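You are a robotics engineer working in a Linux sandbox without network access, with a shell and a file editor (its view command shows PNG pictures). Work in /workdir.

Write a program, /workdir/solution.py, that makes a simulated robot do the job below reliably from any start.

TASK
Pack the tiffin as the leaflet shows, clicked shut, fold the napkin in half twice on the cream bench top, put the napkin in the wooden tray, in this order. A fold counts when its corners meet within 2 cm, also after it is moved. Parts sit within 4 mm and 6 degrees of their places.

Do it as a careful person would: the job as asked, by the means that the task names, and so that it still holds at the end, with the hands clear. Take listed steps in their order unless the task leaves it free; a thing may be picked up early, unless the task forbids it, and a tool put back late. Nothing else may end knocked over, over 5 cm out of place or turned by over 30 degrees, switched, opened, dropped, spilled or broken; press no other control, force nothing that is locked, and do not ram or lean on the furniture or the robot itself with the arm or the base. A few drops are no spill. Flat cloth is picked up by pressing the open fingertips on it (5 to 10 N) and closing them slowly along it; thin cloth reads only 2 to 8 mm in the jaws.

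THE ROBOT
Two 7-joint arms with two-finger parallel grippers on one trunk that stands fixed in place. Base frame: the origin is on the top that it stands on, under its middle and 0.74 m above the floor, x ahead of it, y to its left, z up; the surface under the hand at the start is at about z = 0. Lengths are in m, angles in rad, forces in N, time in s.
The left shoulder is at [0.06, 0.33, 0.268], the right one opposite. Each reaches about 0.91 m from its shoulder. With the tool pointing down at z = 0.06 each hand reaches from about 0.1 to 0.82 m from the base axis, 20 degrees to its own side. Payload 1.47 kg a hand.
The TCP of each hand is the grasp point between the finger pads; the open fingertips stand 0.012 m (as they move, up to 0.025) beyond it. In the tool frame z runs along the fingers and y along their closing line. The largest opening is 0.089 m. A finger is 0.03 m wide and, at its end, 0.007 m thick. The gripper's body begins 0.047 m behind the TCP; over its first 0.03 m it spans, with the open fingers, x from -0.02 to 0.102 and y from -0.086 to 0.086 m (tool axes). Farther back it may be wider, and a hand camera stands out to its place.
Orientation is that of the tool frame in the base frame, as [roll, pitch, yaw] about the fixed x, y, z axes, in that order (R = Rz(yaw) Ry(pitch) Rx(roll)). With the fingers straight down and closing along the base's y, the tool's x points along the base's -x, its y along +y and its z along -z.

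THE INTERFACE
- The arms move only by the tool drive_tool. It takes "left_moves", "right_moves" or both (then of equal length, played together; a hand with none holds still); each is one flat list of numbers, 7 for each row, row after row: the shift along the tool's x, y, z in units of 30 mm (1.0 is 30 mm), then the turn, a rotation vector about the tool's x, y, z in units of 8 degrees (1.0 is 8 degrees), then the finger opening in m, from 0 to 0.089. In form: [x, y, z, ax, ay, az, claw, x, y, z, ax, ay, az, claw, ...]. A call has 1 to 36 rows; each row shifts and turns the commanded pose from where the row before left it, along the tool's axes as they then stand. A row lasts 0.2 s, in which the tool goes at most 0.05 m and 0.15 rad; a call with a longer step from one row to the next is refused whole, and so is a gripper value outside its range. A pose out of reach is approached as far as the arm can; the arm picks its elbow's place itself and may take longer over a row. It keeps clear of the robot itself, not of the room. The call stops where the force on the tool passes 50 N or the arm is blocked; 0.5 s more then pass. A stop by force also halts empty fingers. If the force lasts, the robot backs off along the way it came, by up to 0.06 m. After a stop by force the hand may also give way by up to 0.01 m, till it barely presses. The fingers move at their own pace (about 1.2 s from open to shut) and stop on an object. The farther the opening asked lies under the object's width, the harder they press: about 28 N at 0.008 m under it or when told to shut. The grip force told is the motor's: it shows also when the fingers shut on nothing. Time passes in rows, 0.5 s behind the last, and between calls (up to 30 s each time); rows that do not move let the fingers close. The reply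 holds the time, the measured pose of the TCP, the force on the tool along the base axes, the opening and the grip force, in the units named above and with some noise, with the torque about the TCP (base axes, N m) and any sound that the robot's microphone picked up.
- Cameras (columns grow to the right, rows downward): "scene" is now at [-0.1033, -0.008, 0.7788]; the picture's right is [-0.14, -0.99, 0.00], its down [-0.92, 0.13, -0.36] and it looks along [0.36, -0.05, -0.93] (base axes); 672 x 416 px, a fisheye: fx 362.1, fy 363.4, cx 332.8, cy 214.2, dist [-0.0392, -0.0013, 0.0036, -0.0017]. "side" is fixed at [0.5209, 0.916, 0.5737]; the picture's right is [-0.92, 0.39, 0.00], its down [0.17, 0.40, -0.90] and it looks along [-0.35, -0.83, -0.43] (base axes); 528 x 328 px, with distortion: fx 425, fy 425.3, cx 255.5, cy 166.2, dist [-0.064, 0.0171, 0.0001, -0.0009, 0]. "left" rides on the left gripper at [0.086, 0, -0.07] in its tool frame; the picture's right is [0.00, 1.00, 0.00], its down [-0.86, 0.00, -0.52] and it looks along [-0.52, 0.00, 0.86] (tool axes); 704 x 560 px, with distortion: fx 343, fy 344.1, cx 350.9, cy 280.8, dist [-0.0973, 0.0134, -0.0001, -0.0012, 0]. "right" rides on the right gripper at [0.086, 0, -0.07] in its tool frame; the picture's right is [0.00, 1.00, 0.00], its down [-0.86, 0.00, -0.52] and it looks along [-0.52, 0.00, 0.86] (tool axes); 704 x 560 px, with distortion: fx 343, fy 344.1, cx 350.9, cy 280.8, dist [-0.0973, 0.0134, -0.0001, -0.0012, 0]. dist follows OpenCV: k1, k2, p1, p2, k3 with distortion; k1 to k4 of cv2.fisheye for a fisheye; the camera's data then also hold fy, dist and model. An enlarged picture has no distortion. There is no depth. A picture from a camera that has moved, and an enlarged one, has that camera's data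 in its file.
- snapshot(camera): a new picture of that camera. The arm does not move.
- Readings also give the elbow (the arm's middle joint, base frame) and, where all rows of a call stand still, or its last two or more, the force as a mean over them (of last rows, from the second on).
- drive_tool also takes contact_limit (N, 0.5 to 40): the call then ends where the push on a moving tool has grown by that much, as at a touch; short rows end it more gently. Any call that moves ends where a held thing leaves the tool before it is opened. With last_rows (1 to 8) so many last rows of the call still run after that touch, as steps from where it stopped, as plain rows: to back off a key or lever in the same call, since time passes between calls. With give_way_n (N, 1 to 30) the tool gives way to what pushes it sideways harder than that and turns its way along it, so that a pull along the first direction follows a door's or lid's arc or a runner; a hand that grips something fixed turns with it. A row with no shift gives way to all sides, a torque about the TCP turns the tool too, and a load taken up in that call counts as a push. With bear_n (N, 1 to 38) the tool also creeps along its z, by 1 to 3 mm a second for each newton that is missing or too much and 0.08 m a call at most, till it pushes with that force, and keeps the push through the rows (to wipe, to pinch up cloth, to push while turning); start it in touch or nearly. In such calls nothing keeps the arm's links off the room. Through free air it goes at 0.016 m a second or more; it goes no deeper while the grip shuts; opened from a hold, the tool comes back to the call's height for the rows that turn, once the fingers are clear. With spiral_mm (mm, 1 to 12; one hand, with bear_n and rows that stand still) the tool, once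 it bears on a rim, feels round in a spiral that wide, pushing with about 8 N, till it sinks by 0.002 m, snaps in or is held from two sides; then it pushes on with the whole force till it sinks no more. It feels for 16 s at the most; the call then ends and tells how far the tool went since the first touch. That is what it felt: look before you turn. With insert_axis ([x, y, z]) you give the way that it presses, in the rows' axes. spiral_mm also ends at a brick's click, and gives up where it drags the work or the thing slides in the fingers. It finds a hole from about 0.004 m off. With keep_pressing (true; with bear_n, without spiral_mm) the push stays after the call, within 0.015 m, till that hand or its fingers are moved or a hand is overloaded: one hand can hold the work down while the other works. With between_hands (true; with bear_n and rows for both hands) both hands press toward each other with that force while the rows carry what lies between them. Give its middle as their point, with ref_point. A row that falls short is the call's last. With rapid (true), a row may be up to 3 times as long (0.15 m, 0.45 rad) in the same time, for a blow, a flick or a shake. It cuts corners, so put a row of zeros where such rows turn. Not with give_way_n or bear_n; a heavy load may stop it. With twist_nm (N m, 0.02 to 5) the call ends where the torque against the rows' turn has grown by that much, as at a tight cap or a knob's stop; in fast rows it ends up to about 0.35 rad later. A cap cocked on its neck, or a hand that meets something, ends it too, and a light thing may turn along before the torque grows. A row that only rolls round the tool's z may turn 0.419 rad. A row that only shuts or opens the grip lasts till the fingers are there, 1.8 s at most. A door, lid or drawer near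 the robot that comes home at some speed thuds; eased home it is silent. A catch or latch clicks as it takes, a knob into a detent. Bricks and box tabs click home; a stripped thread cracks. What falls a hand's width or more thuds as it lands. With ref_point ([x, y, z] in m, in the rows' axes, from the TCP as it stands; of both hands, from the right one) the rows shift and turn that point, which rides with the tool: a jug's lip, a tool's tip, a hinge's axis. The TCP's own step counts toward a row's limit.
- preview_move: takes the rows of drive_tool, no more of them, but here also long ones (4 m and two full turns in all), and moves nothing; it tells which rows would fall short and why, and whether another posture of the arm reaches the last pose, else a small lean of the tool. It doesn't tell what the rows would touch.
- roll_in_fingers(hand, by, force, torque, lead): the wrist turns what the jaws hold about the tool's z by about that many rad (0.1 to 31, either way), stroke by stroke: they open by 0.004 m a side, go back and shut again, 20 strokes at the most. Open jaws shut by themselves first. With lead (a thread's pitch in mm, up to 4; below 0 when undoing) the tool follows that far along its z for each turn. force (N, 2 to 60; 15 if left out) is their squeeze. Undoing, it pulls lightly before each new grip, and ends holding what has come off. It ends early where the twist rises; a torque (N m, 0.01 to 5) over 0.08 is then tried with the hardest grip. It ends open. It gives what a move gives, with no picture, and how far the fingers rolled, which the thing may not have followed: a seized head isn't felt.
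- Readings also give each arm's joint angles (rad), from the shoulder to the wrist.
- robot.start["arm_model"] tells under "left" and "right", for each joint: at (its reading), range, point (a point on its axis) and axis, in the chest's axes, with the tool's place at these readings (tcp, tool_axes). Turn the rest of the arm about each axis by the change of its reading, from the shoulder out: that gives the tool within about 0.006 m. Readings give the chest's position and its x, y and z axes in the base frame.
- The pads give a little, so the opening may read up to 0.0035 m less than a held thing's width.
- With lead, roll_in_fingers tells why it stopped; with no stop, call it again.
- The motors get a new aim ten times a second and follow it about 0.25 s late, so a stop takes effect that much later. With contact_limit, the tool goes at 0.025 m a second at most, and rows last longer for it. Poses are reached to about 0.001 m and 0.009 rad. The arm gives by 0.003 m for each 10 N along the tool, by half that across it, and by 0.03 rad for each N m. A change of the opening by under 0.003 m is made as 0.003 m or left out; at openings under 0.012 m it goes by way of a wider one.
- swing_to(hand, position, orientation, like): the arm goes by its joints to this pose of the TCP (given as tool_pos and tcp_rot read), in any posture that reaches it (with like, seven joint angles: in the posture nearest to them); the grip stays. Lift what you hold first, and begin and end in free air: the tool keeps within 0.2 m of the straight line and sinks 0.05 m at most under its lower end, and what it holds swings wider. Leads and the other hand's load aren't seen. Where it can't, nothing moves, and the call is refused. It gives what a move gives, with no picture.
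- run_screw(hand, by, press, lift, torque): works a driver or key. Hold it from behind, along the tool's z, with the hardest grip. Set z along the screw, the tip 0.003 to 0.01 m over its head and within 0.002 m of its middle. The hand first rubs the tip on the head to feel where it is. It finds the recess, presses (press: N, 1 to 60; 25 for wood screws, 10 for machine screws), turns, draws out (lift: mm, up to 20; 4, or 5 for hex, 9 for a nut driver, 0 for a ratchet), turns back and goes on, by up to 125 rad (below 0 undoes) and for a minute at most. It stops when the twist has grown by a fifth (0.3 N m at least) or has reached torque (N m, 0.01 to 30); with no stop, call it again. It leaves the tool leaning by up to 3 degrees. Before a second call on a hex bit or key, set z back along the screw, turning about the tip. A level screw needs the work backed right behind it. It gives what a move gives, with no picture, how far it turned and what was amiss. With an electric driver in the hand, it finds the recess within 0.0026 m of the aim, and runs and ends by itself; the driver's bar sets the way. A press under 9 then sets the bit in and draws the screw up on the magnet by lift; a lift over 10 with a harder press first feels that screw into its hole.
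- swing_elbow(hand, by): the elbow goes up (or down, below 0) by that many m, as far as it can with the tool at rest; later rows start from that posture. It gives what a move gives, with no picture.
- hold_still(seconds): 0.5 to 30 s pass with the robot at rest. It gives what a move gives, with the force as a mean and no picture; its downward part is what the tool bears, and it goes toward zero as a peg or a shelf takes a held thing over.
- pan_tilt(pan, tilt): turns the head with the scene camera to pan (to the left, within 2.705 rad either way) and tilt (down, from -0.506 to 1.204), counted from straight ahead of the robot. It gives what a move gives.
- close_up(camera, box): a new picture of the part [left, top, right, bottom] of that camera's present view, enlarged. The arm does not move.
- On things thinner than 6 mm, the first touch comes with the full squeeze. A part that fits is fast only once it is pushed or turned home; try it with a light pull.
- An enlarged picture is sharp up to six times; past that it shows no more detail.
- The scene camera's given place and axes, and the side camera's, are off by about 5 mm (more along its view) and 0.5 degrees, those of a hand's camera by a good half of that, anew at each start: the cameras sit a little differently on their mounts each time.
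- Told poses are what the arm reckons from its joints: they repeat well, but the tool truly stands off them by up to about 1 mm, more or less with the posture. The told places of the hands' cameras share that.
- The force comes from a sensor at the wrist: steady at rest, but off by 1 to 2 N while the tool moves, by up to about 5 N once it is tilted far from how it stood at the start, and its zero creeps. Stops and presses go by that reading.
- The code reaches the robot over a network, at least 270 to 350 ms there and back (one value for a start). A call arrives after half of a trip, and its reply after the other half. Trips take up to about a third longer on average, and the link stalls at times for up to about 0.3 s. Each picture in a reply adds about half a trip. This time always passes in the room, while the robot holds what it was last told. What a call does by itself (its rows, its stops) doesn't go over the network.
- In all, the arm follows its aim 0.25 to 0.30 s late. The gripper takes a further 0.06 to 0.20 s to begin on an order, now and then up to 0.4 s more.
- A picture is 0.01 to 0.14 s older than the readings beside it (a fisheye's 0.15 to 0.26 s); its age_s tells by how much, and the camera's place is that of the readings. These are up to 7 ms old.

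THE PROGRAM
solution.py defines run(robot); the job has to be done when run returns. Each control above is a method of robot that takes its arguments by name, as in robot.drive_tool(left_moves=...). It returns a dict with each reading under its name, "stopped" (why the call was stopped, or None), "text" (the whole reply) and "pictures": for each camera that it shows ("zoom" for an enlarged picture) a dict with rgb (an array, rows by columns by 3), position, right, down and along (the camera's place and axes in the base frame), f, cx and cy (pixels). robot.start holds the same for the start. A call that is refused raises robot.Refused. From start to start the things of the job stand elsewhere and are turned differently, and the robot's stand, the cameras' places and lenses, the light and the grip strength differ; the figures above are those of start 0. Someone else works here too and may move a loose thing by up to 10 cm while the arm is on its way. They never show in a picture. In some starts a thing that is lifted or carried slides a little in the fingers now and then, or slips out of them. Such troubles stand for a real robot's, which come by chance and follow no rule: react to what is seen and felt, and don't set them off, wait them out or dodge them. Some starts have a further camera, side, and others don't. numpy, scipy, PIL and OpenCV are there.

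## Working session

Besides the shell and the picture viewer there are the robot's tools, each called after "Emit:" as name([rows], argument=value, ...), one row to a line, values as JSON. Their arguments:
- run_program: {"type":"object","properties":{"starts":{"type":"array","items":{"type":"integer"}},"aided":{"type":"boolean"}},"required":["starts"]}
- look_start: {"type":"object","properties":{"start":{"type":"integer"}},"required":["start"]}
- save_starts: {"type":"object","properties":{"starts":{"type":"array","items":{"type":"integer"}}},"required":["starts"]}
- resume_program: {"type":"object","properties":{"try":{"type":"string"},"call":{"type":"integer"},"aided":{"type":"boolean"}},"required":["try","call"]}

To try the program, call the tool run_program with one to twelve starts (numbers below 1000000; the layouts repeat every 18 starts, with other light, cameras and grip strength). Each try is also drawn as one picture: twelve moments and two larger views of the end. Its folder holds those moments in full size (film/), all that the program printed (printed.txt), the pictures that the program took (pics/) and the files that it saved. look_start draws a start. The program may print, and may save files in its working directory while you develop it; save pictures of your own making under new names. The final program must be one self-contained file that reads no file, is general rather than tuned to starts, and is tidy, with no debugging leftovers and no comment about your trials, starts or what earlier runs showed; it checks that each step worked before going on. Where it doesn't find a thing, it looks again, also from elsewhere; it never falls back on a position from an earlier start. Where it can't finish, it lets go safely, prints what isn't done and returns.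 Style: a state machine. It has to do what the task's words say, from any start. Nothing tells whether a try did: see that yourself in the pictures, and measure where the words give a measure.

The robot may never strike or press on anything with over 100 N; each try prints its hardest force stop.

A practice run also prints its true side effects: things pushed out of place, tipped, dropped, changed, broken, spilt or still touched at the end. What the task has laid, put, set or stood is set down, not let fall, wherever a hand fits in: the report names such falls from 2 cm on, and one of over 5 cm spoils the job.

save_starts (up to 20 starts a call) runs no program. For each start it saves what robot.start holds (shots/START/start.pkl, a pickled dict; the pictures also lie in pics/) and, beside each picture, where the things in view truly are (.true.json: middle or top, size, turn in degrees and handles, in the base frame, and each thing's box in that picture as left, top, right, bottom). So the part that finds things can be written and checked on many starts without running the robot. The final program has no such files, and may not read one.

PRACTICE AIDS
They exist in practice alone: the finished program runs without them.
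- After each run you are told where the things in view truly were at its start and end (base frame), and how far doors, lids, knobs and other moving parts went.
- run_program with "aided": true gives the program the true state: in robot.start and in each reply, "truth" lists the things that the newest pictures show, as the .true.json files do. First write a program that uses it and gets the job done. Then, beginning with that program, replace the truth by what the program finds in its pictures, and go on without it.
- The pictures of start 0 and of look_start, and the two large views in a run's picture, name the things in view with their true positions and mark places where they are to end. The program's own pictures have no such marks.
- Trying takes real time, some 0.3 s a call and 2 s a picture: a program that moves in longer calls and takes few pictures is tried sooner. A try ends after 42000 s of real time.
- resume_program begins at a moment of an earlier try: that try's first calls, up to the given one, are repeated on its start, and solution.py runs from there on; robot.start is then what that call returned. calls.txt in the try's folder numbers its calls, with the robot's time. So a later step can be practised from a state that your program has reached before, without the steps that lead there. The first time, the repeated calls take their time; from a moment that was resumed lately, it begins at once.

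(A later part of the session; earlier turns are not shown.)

```bash
cd /workdir; cat src/55_pack.py
```

```text
# ------------------------------------------------------ packing the tiffin

SPOON_LEAN = 9 * DEG
RELEASE = 0.005    # how much the fingers open to let go; there is little room for them inside a tin


def backed(frame, distance):
    return frame @ shift(-distance * Z)


def withdrawn(frame):
    """Straight up from this tool pose, or back along the fingers where they lie flatter."""
    return np.where(frame[..., 2:3, 2:3] < -0.9, raised(frame, 0.05), backed(frame, 0.05))


@dataclass
class Errand:
    """A part to be brought to one of some poses: swung to a place beside that pose, or else carried level."""
    part: object
    hold: Hold
    goals: np.ndarray
    beside: np.ndarray = None
    height: float = None    # at which it is carried, if not over everything

    @property
    def level(self):
        return self.beside is None


class Packer:
    """Picks the parts up and seats them."""

    def __init__(self, mover, eyes, scout):
        self.mover, self.eyes, self.scout, self.room = mover, eyes, scout, mover.room
        self.held = self.origin = None
        self.tried, self.clicked = {}, set()

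    def overhead(self, frames, height=None):
        """The poses raised to this height, or else till they clear everything on the bench."""
        height = height or max(some[2] for tubes in self.room.tubes.values() for some in tubes) + 0.025
        return raised(frames, height - frames[..., 2, 3])

    def lifted(self, errand, place):
        return self.overhead(place, errand.height) if errand.level else raised(place, 0.05)

    def approach(self, errand, goals):
        """The part's last poses on the way to the goals."""
        if errand.level:
            return [self.overhead(goals, errand.height), goals]
        return [goals @ shift(errand.beside), goals @ shift(errand.beside * Z), goals]

    def plan(self, errand, clearance=0.0):
        """The arm, the grasp and the posture to begin in; None if there is no way."""
        hold, place, ignore = errand.hold, self.scout.places[errand.part.name], [errand.part.name]
        picks, puts = place @ hold.grasps, errand.goals[:, None] @ hold.grasps
        opened = moved_balls(place @ shift(hold.entry) @ hold.grasps, hand_balls(hold.width + hold.slack))
        gaps = [self.room.gap(opened, ignore) * self.room.off_board(opened),
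                self.room.gap(moved_balls(puts, hand_balls(hold.width + RELEASE)), ignore)]
        merits = hold.merits + sum(np.where(gap > 0, np.minimum(gap, 0.012), -np.inf) for gap in gaps)
        merits = merits - 0.002 * abs(wrap(yaw_of(puts) - yaw_of(picks))) - 0.0005 * abs(yaw_of(picks))
        ranked = np.argsort(-merits, axis=None)[:np.isfinite(merits).sum()]
        for first in range(0, min(len(ranked), 1500), 300):
            goal, grasp = np.divmod(ranked[first:first + 300], len(picks))
            ways = [[backed(picks[grasp], 0.08), picks[grasp], self.lifted(errand, place) @ hold.grasps[grasp]],
                    [frames @ hold.grasps[grasp] for frames in self.approach(errand, errand.goals[goal])]
                    + [withdrawn(puts[goal, grasp])]]
            choice = self.mover.choose([sum(ways, [])] if errand.level else ways, hold.width + RELEASE,
                                       merits[goal, grasp], ignore, clearance)
            if choice:
                return choice[0], hold.grasps[grasp[choice[1]]], choice[2]
        return None

    def take(self, errand, plan=None):
        """Picks the part up in a way that suits the errand. Gives the arm."""
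        mover, scout, part, width = self.mover, self.scout, errand.part, errand.hold.width
        plan = plan or self.plan(errand)
        if not plan:
            errand.hold.slack = 0.007
            plan = self.plan(errand)
        if not plan:
            raise Setback(f'the hands find no way to move the {part.name}')
        arm, grasp, posture = plan
        self.note('plan', arm.name, round(yaw_of(scout.places[part.name] @ grasp) / DEG), np.round(posture, 1))
        mover.rest(mover.other(arm))
        mover.travel(arm, backed(scout.places[part.name] @ grasp, 0.08), posture)
        mover.grip(arm, width + errand.hold.slack)
        mover.go(arm, backed(scout.confirm(arm, part) @ grasp, 0.04), step=0.02)
        place = scout.confirm(arm, part)
        entry = place @ shift(errand.hold.entry) @ grasp
        mover.go(arm, backed(entry, 0.04))
        mover.feel(arm, entry, 5, 0.004)
        if apart(arm.pose, entry) > 0.005:
            self.note('met', mm(place_of(inverse(entry) @ arm.pose)), np.round(arm.force, 1), mm(place_of(grasp))); self.eyes.look(arm.name)
            raise Setback(f'the fingers met something on the way to the {part.name}')
        if any(errand.hold.entry):
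            mover.go(arm, shift(place_of(place @ grasp - entry)) @ arm.aim, step=0.002)
        mover.grip(arm, max(width - 0.009, 0))
        self.note('grip', arm.width, np.round(1000 * (place_of(arm.pose) - place_of(place @ grasp)), 1), np.round(arm.force, 1))
        if not max(width - 0.004, 0.001) < arm.width < width + 0.003:
            raise Setback(f'the fingers did not get the {part.name}')
        self.grasp(arm, part, place)
        self.origin = part, place, arm.joints
        scout.forget(part)
        mover.lift(arm, 0.02 if errand.level else 0.05, step=0.008)
        return arm

    def grasp(self, arm, part, frame):
        self.held = inverse(arm.pose) @ frame
        arm.load = moved_balls(self.held, part.balls)

    def measure_held(self, arm, part):
        """Sees how the part sits in the fingers now."""
        frame = arm.pose @ self.held
        view = self.scout.picture_of(arm, part, frame)
        sighting, merit = best_fit([view], [Sighting(part.shape, frame, part.loose, held=True)], 0.004, step=0.001)
        self.note('held', np.round(1000 * (place_of(sighting.pose) - place_of(frame)), 1), np.round(spin_of(sighting.pose @ inverse(frame)) / DEG, 1), round(float(merit), 2))
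        if merit > 0.3:
            self.grasp(arm, part, sighting.pose)

    def skim(self, arm, goal, least=None):
        """Carries the part straight to the tool's goal, and no higher than the things on the bench call for."""
        loose = [self.room.tubes[part.name][0][2] for part in PARTS[:8] if part.name in self.scout.places]
        least = least or max(loose, default=0.02) + 0.01
        ends = np.array([arm.aim, goal]) @ self.held
        way = np.array(in_pieces([self.overhead(ends, least) @ inverse(self.held)], 0.02, 0.12)[0])
        rises, balls = np.arange(0, 0.2, 0.01), np.vstack([hand_balls(arm.width), arm.load])
        needed = ((self.room.gap(moved_balls(raised(way[:, None], rises), balls)) < 0.012) * (rises + 0.01)).max(1)
        needed[-1] = ends[1, 2, 3] - least
        steps = np.arange(len(way))
        heights = (needed - 0.03 * np.maximum(abs(steps[:, None] - steps) - 1, 0)).max(1)
        self.note('skim', mm(least), mm(heights))
        self.mover.go(arm, *raised(way, heights), goal, step=0.025)

    def carry(self, arm, errand):
        """Brings the held part near the first goal that the arm can follow down. Gives its number."""
        mover, width = self.mover, arm.width + RELEASE
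        way = [frames @ inverse(self.held) for frames in self.approach(errand, errand.goals)]
        start = self.lifted(errand, arm.aim @ self.held) @ inverse(self.held) if errand.level else arm.aim
        laden = errand.level or mover.plan(arm, [start, way[0]], width, posture=arm.joints)[0] > 0
        load, arm.load = arm.load, arm.load[:0]
        gaps, postures = mover.plan(arm, [start] + way, width, posture=arm.joints)[0] * laden, None
        if not (errand.level or (gaps > 0).any()):
            gaps, postures = mover.plan(arm, way, width)
        arm.load = load
        merits = np.minimum(gaps, 0.012) - 0.002 * abs(wrap(yaw_of(way[0]) - yaw_of(arm.aim)))
        best = best_of(gaps, merits, f'the arm cannot bring the {errand.part.name} there')
        self.note('carry', errand.level, postures is None)
        if errand.level:
            self.skim(arm, way[0][best], errand.height)
        elif postures is None:
            mover.go(arm, way[0][best], step=0.025)
        else:
            mover.travel(arm, way[0][best], postures[best])
        return best

    def let_go(self, arm):
        self.mover.grip(arm, min(max(arm.width + RELEASE, 0.012), OPEN))
        arm.load, self.held = arm.load[:0], None
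        self.mover.go(arm, withdrawn(arm.aim), step=0.012)

    def put_back(self, arm):
        """Sets the held part down where it was taken, or else on what lies below it."""
        part, place, posture = self.origin
        goal = place @ inverse(self.held)
        with suppress(FellShort):
            self.mover.go(arm, self.overhead(arm.aim @ self.held) @ inverse(self.held), step=0.015)
        try:
            above = raised(goal, 0.06)
            self.mover.travel(arm, above, arm.solve(above[None], posture[None])[0][0])
            self.scout.record(part, place)
        finally:
            self.mover.feel(arm, raised(arm.aim, -(arm.aim @ self.held)[2, 3] - 0.005), 4, 0.005)

    def set_down(self, errand, plan=None):
        """Moves the part to one of the errand's goals on the board. Gives that pose."""
        arm = self.take(errand, plan)
        goal = errand.goals[self.carry(arm, errand)]
        self.measure_held(arm, errand.part)
        self.mover.go(arm, raised(goal, 0.015) @ inverse(self.held), step=0.015)
        self.mover.feel(arm, raised(goal, -0.004) @ inverse(self.held), 3)
        self.note('down', mm(place_of(arm.pose @ self.held) - place_of(goal)))
        self.let_go(arm)
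        return goal

    def on_board(self, yaws):
        x, y, yaw = choices((0.05, 0.1, 0), (-0.05, 0.03), yaws)
        return self.room.board @ upright(vector(x, y, BOARD_TOP), yaw)

    def stand_handle(self):
        """Sets the lying handle on the board so steeply that it tips onto its bar, or first where that can be done."""
        scout, start = self.scout, self.scout.places['handle']
        steep = self.on_board(ROUND[::2]) @ shift(0.004 * Z) @ turn(X, 25 * DEG)
        stand = Errand(HANDLE, HANDLE.by_legs(), steep, vector(0, 0.02, 0.04))
        errand, plan = stand, self.plan(stand)
        for site in self.on_board(np.array([90, 60, 120, 30, 150, 0, 180]) * DEG) @ LYING:
            if plan:
                break
            scout.record(HANDLE, site)
            suits = self.plan(stand, 0.002)
            scout.record(HANDLE, start)
            errand = Errand(HANDLE, HANDLE.by_end(), site[None], 0.04 * Y)
            plan = suits and self.plan(errand)
        scout.search([HANDLE], place_of(self.set_down(errand, plan)))

    def seats(self, part):
        middle = part.seat.copy()
        if part.base in self.scout.seated:
            middle[:2] = self.scout.seated[part.base][:2, 3]
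        return upright(middle, part.symmetry)

    def errand(self, part):
        return Errand(part, part.hold(), self.scout.carrier @ self.seats(part), part.beside)

    def line_up(self, arm, part):
        """Brings the held part over its seat, as both are seen now. Gives the seat."""
        mover, scout = self.mover, self.scout
        for _ in range(3):
            errand = self.errand(part)
            seat = self.tried[part.name] = self.seats(part)[self.carry(arm, errand)]
            if errand.level:
                mover.go(arm, arm.aim @ shift(-0.04 * X))
            if scout.check_carrier(arm):
                scout.sight_slot(arm) if part is SPOON else self.measure_held(arm, part)
                way = self.approach(errand, scout.carrier @ seat)[:-1]
                mover.go(arm, *[frame @ inverse(self.held) for frame in way], step=0.015)
                return seat
            mover.lift(arm, 0.1)
            scout.seek_carrier([self.eyes.look(arm.name)], *(place_of(scout.carrier) + side for side in (-0.2, 0.2)))
        raise Setback('the carrier is not to be seen')

    def sight_base(self, arm, part, goal):
        """The part's goal, set right by a close look at what it goes on."""
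        base = NAMED[part.base]
        guess = raised(goal, base.seat[2] - part.seat[2])
        self.mover.go(arm, raised(goal, 0.035 if part.is_lid else 0.06) @ inverse(self.held), step=0.015)
        frame = self.scout.match(base, [self.scout.picture_of(arm, base, guess)], [guess], 0.006)
        self.measure_held(arm, part)
        self.note('confirm', base, frame, self.scout.last, None if frame is None else np.round(1000 * (place_of(frame) - place_of(goal)), 1))
        return goal if frame is None else shift((place_of(frame) - place_of(goal))[:2]) @ goal

    def lower(self, arm, part, goal):
        """Lowers the tool to the goal, and feels for the fit if the part lands on a rim. Tells whether it got there."""
        mover = self.mover
        off = lambda: np.round(1000 * (place_of(arm.pose) - place_of(goal)), 1)
        over = 0.014
        if not mover.feel(arm, raised(goal, over), 6, 0.005):
            self.note('hover', off())
            mover.line_up(arm, goal)
            mover.feel(arm, raised(arm.aim, -over - 0.004), 4)
        self.note('touch', off(), np.round(arm.force, 1), mover.heard)
        if arm.pose[2, 3] > goal[2, 3] + over + 0.005:
            raise Setback(f'the {part.name} met something on its way down')
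        for search in ({}, {'spiral_mm': 3}, {'spiral_mm': 6}):
            if arm.pose[2, 3] > goal[2, 3] + 0.0025:
                mover.rows({arm: [(arm.aim, arm.opening)] * 5}, bear_n=5, insert_axis=(-arm.aim[2, :3]).tolist(), **search)
                self.note('borne', search, off(), np.round(arm.force, 1), mover.heard)
        if arm.pose[2, 3] > goal[2, 3] + 0.004:
            return False
        if part.is_lid and norm(place_of(arm.pose - goal)[:2]) > 0.0015:
            mover.go(arm, raised(goal, 0.002), step=0.001)
            self.note('centred', off())
        return True

    def thread(self, arm, seat):
        """Slides one corner of the leaning spoon into the slot, and the rest after it. Tells whether it went in."""
        mover, lean = self.mover, np.sign((seat @ inverse(self.held))[:3, 2] @ seat[:3, 1]) * SPOON_LEAN

        def tool(across, along, height, share=1.0):
            offset = vector(across, along * np.sign(lean), height)
            return seat @ shift(offset) @ turn(X, share * lean) @ inverse(self.held)

        mouth = SLOT_TOP - SPOON.seat[2]
        off = lambda: (np.round(1000 * place_of(inverse(seat) @ arm.pose @ self.held), 1), np.round(arm.force, 1))
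        for reach in (0.002, 0.0035):
            mover.go(arm, tool(-reach, 0.0025, mouth + 0.013), step=0.01)
            mover.line_up(arm, arm.aim)
            mover.feel(arm, shift(-0.017 * Z) @ arm.aim, 2.5, 0.0015)
            self.note('touch', *off(), round(np.arccos(-arm.pose[2, 2]) / DEG))
            start, first = arm.aim, tool(-reach, 0.0025, 0)
            sweep = [(-reach, 0.0025)] * 3 + [(across, 0.0025) for across in np.linspace(-reach, reach + 0.0015, 11)]
            sweep += [(reach + 0.0005, along) for along in np.linspace(0.0025, -0.002, 8)]
            mover.rows({arm: [(shift(place_of(tool(*point, 0) - first)) @ start, arm.opening) for point in sweep]},
                       bear_n=3, insert_axis=(-arm.aim[2, :3]).tolist())
            self.note('swept', *off())
            tip = place_of(inverse(seat) @ arm.aim @ self.held)
            mover.go(arm, tool(tip[0], 0, tip[2], 0), step=0.002)
            self.note('upright', *off())
            mover.feel(arm, shift(-(tip[2] + 0.002) * Z) @ arm.aim, 6, 0.003)
            self.note('in', *off())
            if (inverse(seat) @ arm.pose @ self.held)[2, 3] < 0.016:
                return True
            mover.lift(arm, 0.02, step=0.005)
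        return False

    def touch_top(self, arm, lid, frame):
        """Sets the lowest edge of the fingertips on the middle of the lid."""
        self.mover.grip(arm, 0.014)
        edge = shift(np.clip(arm.aim[2, 0] / 10, -0.006, 0.006) * X)
        top = by_tips(shift(apply(frame, lid.height * Z)) @ turn_of(arm.aim) @ edge, 0.014)
        self.mover.go(arm, raised(top, 0.008), step=0.015)
        self.mover.line_up(arm, top)
        self.mover.feel(arm, raised(arm.aim, -0.013), 3)
        self.note('top', np.round(1000 * (place_of(arm.pose) - place_of(top)), 1))

    def clear_off(self, arm):
        """Raises the empty hand, whose fingertips may have borne on something."""
        with suppress(Slipped):
            self.mover.lift(arm, 0.01, step=0.005)
        self.mover.lift(arm, max(self.overhead(arm.aim)[2, 3] - arm.aim[2, 3], 0.005))

    def centre_pickle(self, arm, lid):
        """Slides the pickle pot, which stands loose, to the middle by the fingertips on its lid."""
        for _ in range(3):
            frame, step = self.scout.pickle_astray(arm)
            self.note('astray', np.round(1000 * step, 1))
            if norm(step) < 0.0016:
                return
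            self.touch_top(arm, lid, frame)
            slide = [(shift(share * step) @ arm.aim, arm.opening) for share in (0, 0, 0, 0, 0.25, 0.5, 0.75, 1, 1, 1)]
            self.mover.rows({arm: slide}, bear_n=4, insert_axis=(-arm.aim[2, :3]).tolist())
            self.clear_off(arm)

    def pack(self, part):
        """Takes the part to its seat, and sees that it sits there."""
        mover, scout = self.mover, self.scout
        if part.name in self.tried and (part.name not in scout.places or part.name in self.clicked):
            scout.find_carrier_again(mover.left)
            if scout.check_seat(mover.left, part, self.tried[part.name], part.name in self.clicked or not part.clicks):
                return
            if part.name in self.clicked:
                raise Setback(f'the {part.name} clicked, but is not seen in its place')
        if part.name not in scout.places:
            scout.find_spoon() if part is SPOON else scout.search([part])
        for _ in range(4):
            if part is HANDLE and scout.places[part.name][2, 2] < 0.9:
                self.stand_handle()
        arm = self.take(self.errand(part))
        seat = self.line_up(arm, part)
        goal = self.sight_base(arm, part, scout.carrier @ seat) if part.base else scout.carrier @ seat
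        home = self.thread(arm, goal) if part is SPOON else self.lower(arm, part, goal @ inverse(self.held))
        if part is HANDLE:
            home = mover.push(arm)
        goal = arm.pose @ self.held
        self.let_go(arm)
        if home and part.is_lid:
            self.touch_top(arm, part, goal)
            home = mover.push(arm)
        if home and part.clicks:
            self.clicked.add(part.name)
        self.clear_off(arm)
        if home and part.name == 'pickle lid':
            self.centre_pickle(arm, part)
        if not scout.check_seat(arm, part, seat, home):
            raise Setback(f'the {part.name} does not sit in its place')

    def park(self):
        """Carries the tiffin to the board, turned so that a hand can put the spoon in."""
        scout, start, seat = self.scout, self.scout.carrier, self.scout.seated['handle']
        x, y, yaw = choices((0.07, 0.02), (0.04, -0.01), ROUND)
        sites = self.room.board @ upright(vector(x, y, BOARD_TOP), yaw)
        turns = [abs(wrap(yaw_of(sites) - yaw)) for yaw in (yaw_of(scout.places['spoon']) + np.pi, yaw_of(start))]
        for site in sites[np.argsort(turns[0] + 0.3 * turns[1] - 15 * (x + y))]:
            scout.record_carrier(site)
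            suits = self.plan(self.errand(SPOON), 0.001)
            scout.record_carrier(start)
            scout.record(TIFFIN, start @ seat)
            errand = Errand(TIFFIN, TIFFIN.hold(), site[None] @ seat, height=POST_SHOULDER + 0.03)
            plan = suits and self.plan(errand)
            if plan:
                self.note('site', mm(place_of(site)), round(yaw_of(site) / DEG))
                return scout.record_carrier(self.set_down(errand, plan) @ inverse(seat))
        raise Setback('the hands find no way to move the tiffin')
```

```bash
cd /workdir; cat dev/t34.py; cat dev/fake.py; ls runs/095_start17 | head -30; cut -c1-200 runs/095_start17/log.txt | head -50
```

```text
from t20 import *
exec(open('/workdir/dev/x_pack.py').read())
def load(S,path):
    m=Mover(R(S%18)); k=Scout(m,None); p=Packer(m,None,k)
    class E: pass
    restore(m,E(),k,path); p.note=print; return m,k,p
if __name__=='__main__':
    m,k,p=load(6,'/workdir/runs/085_start6/state_cover.pkl')
    print('board',m.room.board[:2,3],yaw_of(m.room.board)/DEG, truth0(6)['yellow chopping board'])
    h=HANDLE.by_legs(); place=k.places['handle']
    op=moved_balls(place@shift(h.entry)@h.grasps,hand_balls(OPEN))
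    x,y,z=local(m.room.board,op[...,:3]); print(np.round(1000*(outside(abs(x)-BOARD_HALF[0],abs(y)-BOARD_HALF[1])-op[...,3])[:,[0,1,13,14]],1), np.round(1000*(z-op[...,3])[:,[0,1,13,14]],1))
    m,k,p=load(4,'/workdir/runs/089_start4/state_handle.pkl')
    start,seat=k.carrier,k.seated['handle']
    for yaw in (180,165,-165,150,0):
        site=m.room.board@upright(vector(0.07,0.04,BOARD_TOP),yaw*DEG)
        k.record_carrier(site); a=[p.plan(p.errand(SPOON),c) is not None for c in (0.002,0.001,0)]
        k.record_carrier(start); k.record(TIFFIN,start@seat); b=p.plan(Errand(TIFFIN, TIFFIN.hold(), site[None] @ seat, height=POST_SHOULDER + 0.03))
        print(yaw,a,b is not None)
    print(seat)
# kinematic stand-in for the robot: python3 fake.py START [RUN] runs ../solution.py's run() without physics
import sys, pickle, glob, json, os, time, numpy as np
from scipy.spatial.transform import Rotation
S = int(sys.argv[1]); os.makedirs(f'/tmp/fk/{int(sys.argv[2]) if len(sys.argv) > 2 else 0:03d}_start{S}', exist_ok=True)
os.chdir(f'/tmp/fk/{int(sys.argv[2]) if len(sys.argv) > 2 else 0:03d}_start{S}')
G = {}; exec(compile(open('/workdir/solution.py').read(), 'solution.py', 'exec'), G)
class Fake:
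    class Refused(Exception): pass
    def __init__(self, edits={}):
        self.start = pickle.load(open(f'/workdir/shots/{S % 18}/start.pkl', 'rb')); self.pics = self.start['pictures']; t = {}
        for f in glob.glob(f'/workdir/shots/{S % 18}/pics/*.true.json'):
            for k in json.load(open(f))['things']: t[k['name']] = k
        for n, d in edits.items(): t[n].update(d)
        self.start['truth'] = self.truth = list(t.values()); self.arms = {n: G['Arm'](n, self.start) for n in ('left', 'right')}; self.t = 0; self.n = 0
    def reply(self, stopped=None, pics={}):
        r = dict(stopped=stopped, text='', pictures=pics, time_s=self.t, truth=self.truth); self.n += 1
        for n, a in self.arms.items():
            r.update({n + '_tool_pos': a.aim[:3, 3].tolist(), n + '_tcp_rot': Rotation.from_matrix(a.aim[:3, :3]).as_euler('xyz').tolist(), n + '_joint angles': a.joints.tolist(), n + '_force': [0, 0, 0], n + '_torque': [0, 0, 0], n + '_grip_width': max(a.opening, 0.002)})
        return r
    def drive_tool(self, **k):
        for n, a in self.arms.items():
            for row in np.reshape(k.get(n + '_moves', []), (-1, 7)):
                if np.linalg.norm(row[:3]) * 0.03 > 0.05 or np.linalg.norm(row[3:6]) * 8 * np.pi / 180 > 0.15 or not 0 <= row[6] <= 0.089: raise self.Refused(f'row {row}')
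                a.aim = a.aim @ G['shift'](row[:3] * 0.03) @ G['spin'](row[3:6] * 8 * np.pi / 180); a.opening = row[6]
                j, ok = a.solve(a.aim[None], a.joints[None]); a.joints = j[0]; self.t += 0.2
                if not ok[0]: print('[fake: IK miss]', n, end=' ')
        return self.reply('force on the tool changed' if 'contact_limit' in k else None)
    def swing_to(self, hand, position, orientation, like):
        a = self.arms[hand]; a.aim = G['pose'](position, Rotation.from_euler('xyz', orientation).as_matrix()); a.joints = np.array(like); self.t += 3
        return self.reply()
    def snapshot(self, camera): return self.reply(pics={camera: self.pics[camera]})
    def close_up(self, camera, box): return self.reply(pics={'zoom': self.pics[camera]})
    def __getattr__(self, name): return lambda **k: self.reply()
rb = Fake(eval(sys.argv[3]) if len(sys.argv) > 3 else {}); t0 = time.time(); G['run'](rb); print(f'\n[fake: {rb.n} calls, {rb.t:.0f} s robot, {time.time() - t0:.0f} s cpu]')
calls.txt
film
film.png
log.txt
pics
printed.txt
solution.py
st_403.pkl
st_421.pkl
st_440.pkl
st_446.pkl
st_451.pkl
st_467.pkl
st_470.pkl
st_472.pkl
st_474.pkl
st_476.pkl
st_478.pkl
st_480.pkl
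st_482.pkl
st_484.pkl
st_486.pkl
st_488.pkl
st_490.pkl
st_492.pkl
st_494.pkl
st_496.pkl
st_498.pkl
st_500.pkl
st_502.pkl
0 STATE first_fold call 403
739 site [290, 166] -100 (-1, -1)
789 w [0.002, 0.002]
805 hang True 0.1309
818 STATE first_fold call 421
822 pair 293 -8 [0.84 0.87 0.86 0.87]
822 site [290, 166] -100 (-1, -1)
845 sight 0.87 [-1, -2]
845 sight 0.88 [-1, 1]
867 w [0.002, 0.002]
873 hang True 0.1197
884 STATE check_first_fold call 440
894 strip [153, 309] 299 across [1, 2] along [5, 0] [0.53 0.82] true [[2,150,2],[0,-152,1],[23,-169,1],[2,136,2]]
894 STATE second_fold call 446
894 SETBACK second_fold there is no room for the second fold
894 STATE check_first_fold call 446
910 strip [152, 308] 299 across [1, 1] along [-12, 0] [0.27 0.83] true [[3,150,2],[-1,-152,1],[22,-169,1],[2,135,2]]
910 STATE second_fold call 451
910 site -1 [320, 76] 154 [np.float64(0.3), np.float64(0.15)] 12 20
928 sight 0.85 [0, -2]
928 sight 0.81 [0, -4]
931 SETBACK second_fold a move fell short (stopped in row 5 (left hand): the force on the tool passed its limit at 69 N (the readings are from after the stop); the commanded pose is now the measured o
943 STATE check_first_fold call 467
948 strip [152, 311] 300 across [1, 1] along [6, 0] [0.85 0.83] true [[2,150,2],[-2,-152,1],[21,-169,1],[2,136,2]]
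948 STATE second_fold call 470
948 SETBACK second_fold there is no room for the second fold
948 STATE check_first_fold call 470
956 strip [153, 311] 300 across [1, 2] along [6, 0] [0.85 0.84] true [[2,150,2],[-1,-152,1],[21,-169,1],[2,136,2]]
956 STATE second_fold call 472
956 SETBACK second_fold there is no room for the second fold
956 STATE check_first_fold call 472
964 strip [152, 311] 300 across [1, 1] along [6, 0] [0.85 0.84] true [[2,150,2],[-2,-152,1],[21,-169,1],[2,136,2]]
964 STATE second_fold call 474
964 SETBACK second_fold there is no room for the second fold
964 STATE check_first_fold call 474
973 strip [153, 311] 301 across [1, 2] along [6, 0] [0.83 0.83] true [[2,150,2],[-2,-152,1],[21,-169,1],[2,136,2]]
973 STATE second_fold call 476
973 SETBACK second_fold there is no room for the second fold
973 STATE check_first_fold call 476
981 strip [153, 310] 300 across [1, 1] along [6, 0] [0.85 0.83] true [[2,150,2],[-2,-152,1],[21,-169,1],[2,136,2]]
981 STATE second_fold call 478
981 SETBACK second_fold there is no room for the second fold
981 STATE check_first_fold call 478
989 strip [153, 311] 300 across [1, 1] along [6, 0] [0.84 0.84] true [[2,150,2],[-2,-152,1],[21,-169,1],[2,136,2]]
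989 STATE second_fold call 480
989 SETBACK second_fold there is no room for the second fold
989 STATE check_first_fold call 480
997 strip [153, 311] 300 across [1, 2] along [6, 0] [0.85 0.84] true [[2,150,2],[-2,-152,1],[21,-169,1],[2,136,2]]
997 STATE second_fold call 482
997 SETBACK second_fold there is no room for the second fold
```

```bash
cd /workdir; cat dev/t20.py; cat dev/ed.py; cat dev/build.sh; sed -n 1,60p src/42_things.py
```

```text
# offline: plan every part in every layout from the truth
from sv import *
import os,time
exec(open('/workdir/dev/x_common.py').read())
import lib; lib.mm = mm
class R:
    Refused=Exception
    def __init__(s,S): s.start=start(S)
def world(S):
    m=Mover(R(S)); t=truth0(S); C=room_from_truth(m.room,t); del m.room.tubes['tiffin']; m.room.front=apply(m.room.leaflet,0.15*X)[0]+0.02
    k=Scout(m,None); p=Packer(m,None,k); k.record_carrier(C); m.rest=lambda a:None
    for part in PARTS:
        q=t.get({'cover':'steel cover','handle':'carrying handle','spoon':'tiffin spoon'}.get(part.name,part.name))
        if q is None: print('[no',part.name,']',end=''); continue
        if part is HANDLE: f=upright([*q['centre'][:2],0],q['yaw']*DEG)@LYING@shift(-0.0185*Z); f[2,3]=q['centre'][2]+0.003
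        elif part is SPOON: f=upright([*q['centre'][:2],0.013],(q['yaw']+90)*DEG)@shift(-0.005*X)
        else: f=shift([*q['centre'][:2],0.009])
        k.record(part,f)
    return m,k,p,t

if __name__=='__main__':
  for S in map(int,sys.argv[1:]):
    m,k,p,t=world(S); print(S,end=' ')
    def show(errand,plan=None):
        if errand.part is HANDLE and not errand.level: after=errand.goals[0] if len(errand.goals)==1 else m.room.board@shift((0.05,-0.05,BOARD_TOP)); r=show1(errand,plan); k.record(HANDLE,after); print(*([mm(after[:2,3]),round(yaw_of(after)/DEG)] if len(errand.goals)==1 else []),end=" "); return r
        return show1(errand,plan)
    def show1(errand,plan=None):
        plan=plan or p.plan(errand); part=errand.part
        if not plan: print(f'{part.name}:FAIL',end=' '); return errand.goals[0]
        arm,g,post=plan; a=k.places[part.name]@g
        print(f'{part.name[:2]}:{arm.name[0]}{yaw_of(a)/DEG:.0f}'+(f'/{np.arccos(-a[2,2])/DEG:.0f}' if a[2,2]>-0.999 else '')+'F'*int(abs(post[4])>1.6),end=' ')
        return errand.goals[len(errand.goals)//2*(len(errand.goals)>30)]
    p.set_down=show; k.search=lambda parts,first=None: None; p.note=lambda *a: None
    for part in PARTS:
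        for _ in range(3):
            if part is HANDLE and k.places["handle"][2,2]<0.9: p.stand_handle()
        if part is SPOON:
            t0=time.time(); p.note=lambda *a: print(*a,end=' '); p.park(); print(f'({time.time()-t0:.0f}s)',end=' '); k.places.pop('carrier')
        if part in (HANDLE,SPOON) or os.environ.get('ALL'): show(p.errand(part))
        k.forget(part); k.seated[part.name]=shift(part.seat); k.record_carrier(k.carrier)
    print(flush=True)
def sub(path, old, new, count=1):
    s = open(path).read(); assert old in s, (path, old); open(path, 'w').write(s.replace(old, new, count))
def cut(path, a, b, new):
    s = open(path).read(); i = s.index(a); j = s.index(b, i) if b else len(s); open(path, 'w').write(s[:i] + new + s[j:])
B, V, H, M, EY, F, T, G, S, P, N = ('/workdir/src/' + n + '.py' for n in '10_base 20_see 25_shapes 30_move 35_eyes 40_find 42_things 45_gingham 50_scout 55_pack 60_napkin'.split())
#!/bin/bash
cd /workdir; cat src/*.py > dev/lib.py; cat dev/lib.py "$@" > solution.py; python3 -m py_compile solution.py


# ------------------------------------------------------ the tiffin's parts
# Each has its outline, patches of colour and balls in its own frame, and knows where to guess it in pictures.

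@dataclass
class Hold:
    """Ways to hold a part: tool poses in its frame with their merits, and what the jaws read on it."""
    grasps: np.ndarray
    merits: np.ndarray
    width: float
    slack: float = 0.018
    entry: tuple = (0, 0, 0)    # how far from its place on the part the hand comes down


@dataclass(eq=False)
class Part:
    """A round part: its size and colours, where its foot belongs in the carrier, and how it is held."""
    name: str
    radius: float
    height: float
    wall: str
    top: str
    seat: np.ndarray
    tips: np.ndarray    # the middle of the fingertips that hold it
    width: float        # what the jaws read on it
    base: str = None    # the part that it is lined up with, if not the carrier
    spread = STANDING
    loose = (0.003, 0.003, 0.001, 0.03, 0.03, 1e-5)
    symmetry, beside = ROUND, None

    @property
    def is_lid(self):
        return self.name.endswith('lid')

    clicks = is_lid

    @property
    def balls(self):
        size = min(self.height / 2, 0.008)
        around = (self.radius - size) * towards(np.linspace(0, 2 * np.pi, int(3 * self.radius / size)))
        layers = [around + z * Z for z in np.linspace(size, self.height - size, int(self.height / size / 1.5))]
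        core = min(self.height / 2, self.radius)
        return np.vstack([balls_at(np.vstack(layers), size), [0, 0, core, core]])

    def tubes(self, frame):
        hollow = self.radius - 0.003 if self.tips[1] else -1
        return [tube(apply(frame, self.height * Z), self.radius, hollow)]

    def shape(self, eye):
        if self.is_lid:
            return can(eye, self.radius, 0 * Z, self.height, 0.0014)
        if self.name != 'cover':
            return can(eye, self.radius, 0.0016 * Z, self.height - 0.0016)
        return np.vstack([circle(self.radius, 0.006 * Z), can(eye, self.width / 2, 0.02 * Z, 0.006)])

    def patches(self, eye):
        around = towards(heading(eye) + np.linspace(-0.6, 0.6, 7))
        wall = np.vstack([self.radius * around + share * self.height * Z for share in (0.4, 0.65)])
        top = self.height * Z + self.radius * np.vstack([share * around for share in (-0.2, 0.2, 0.6)])
```

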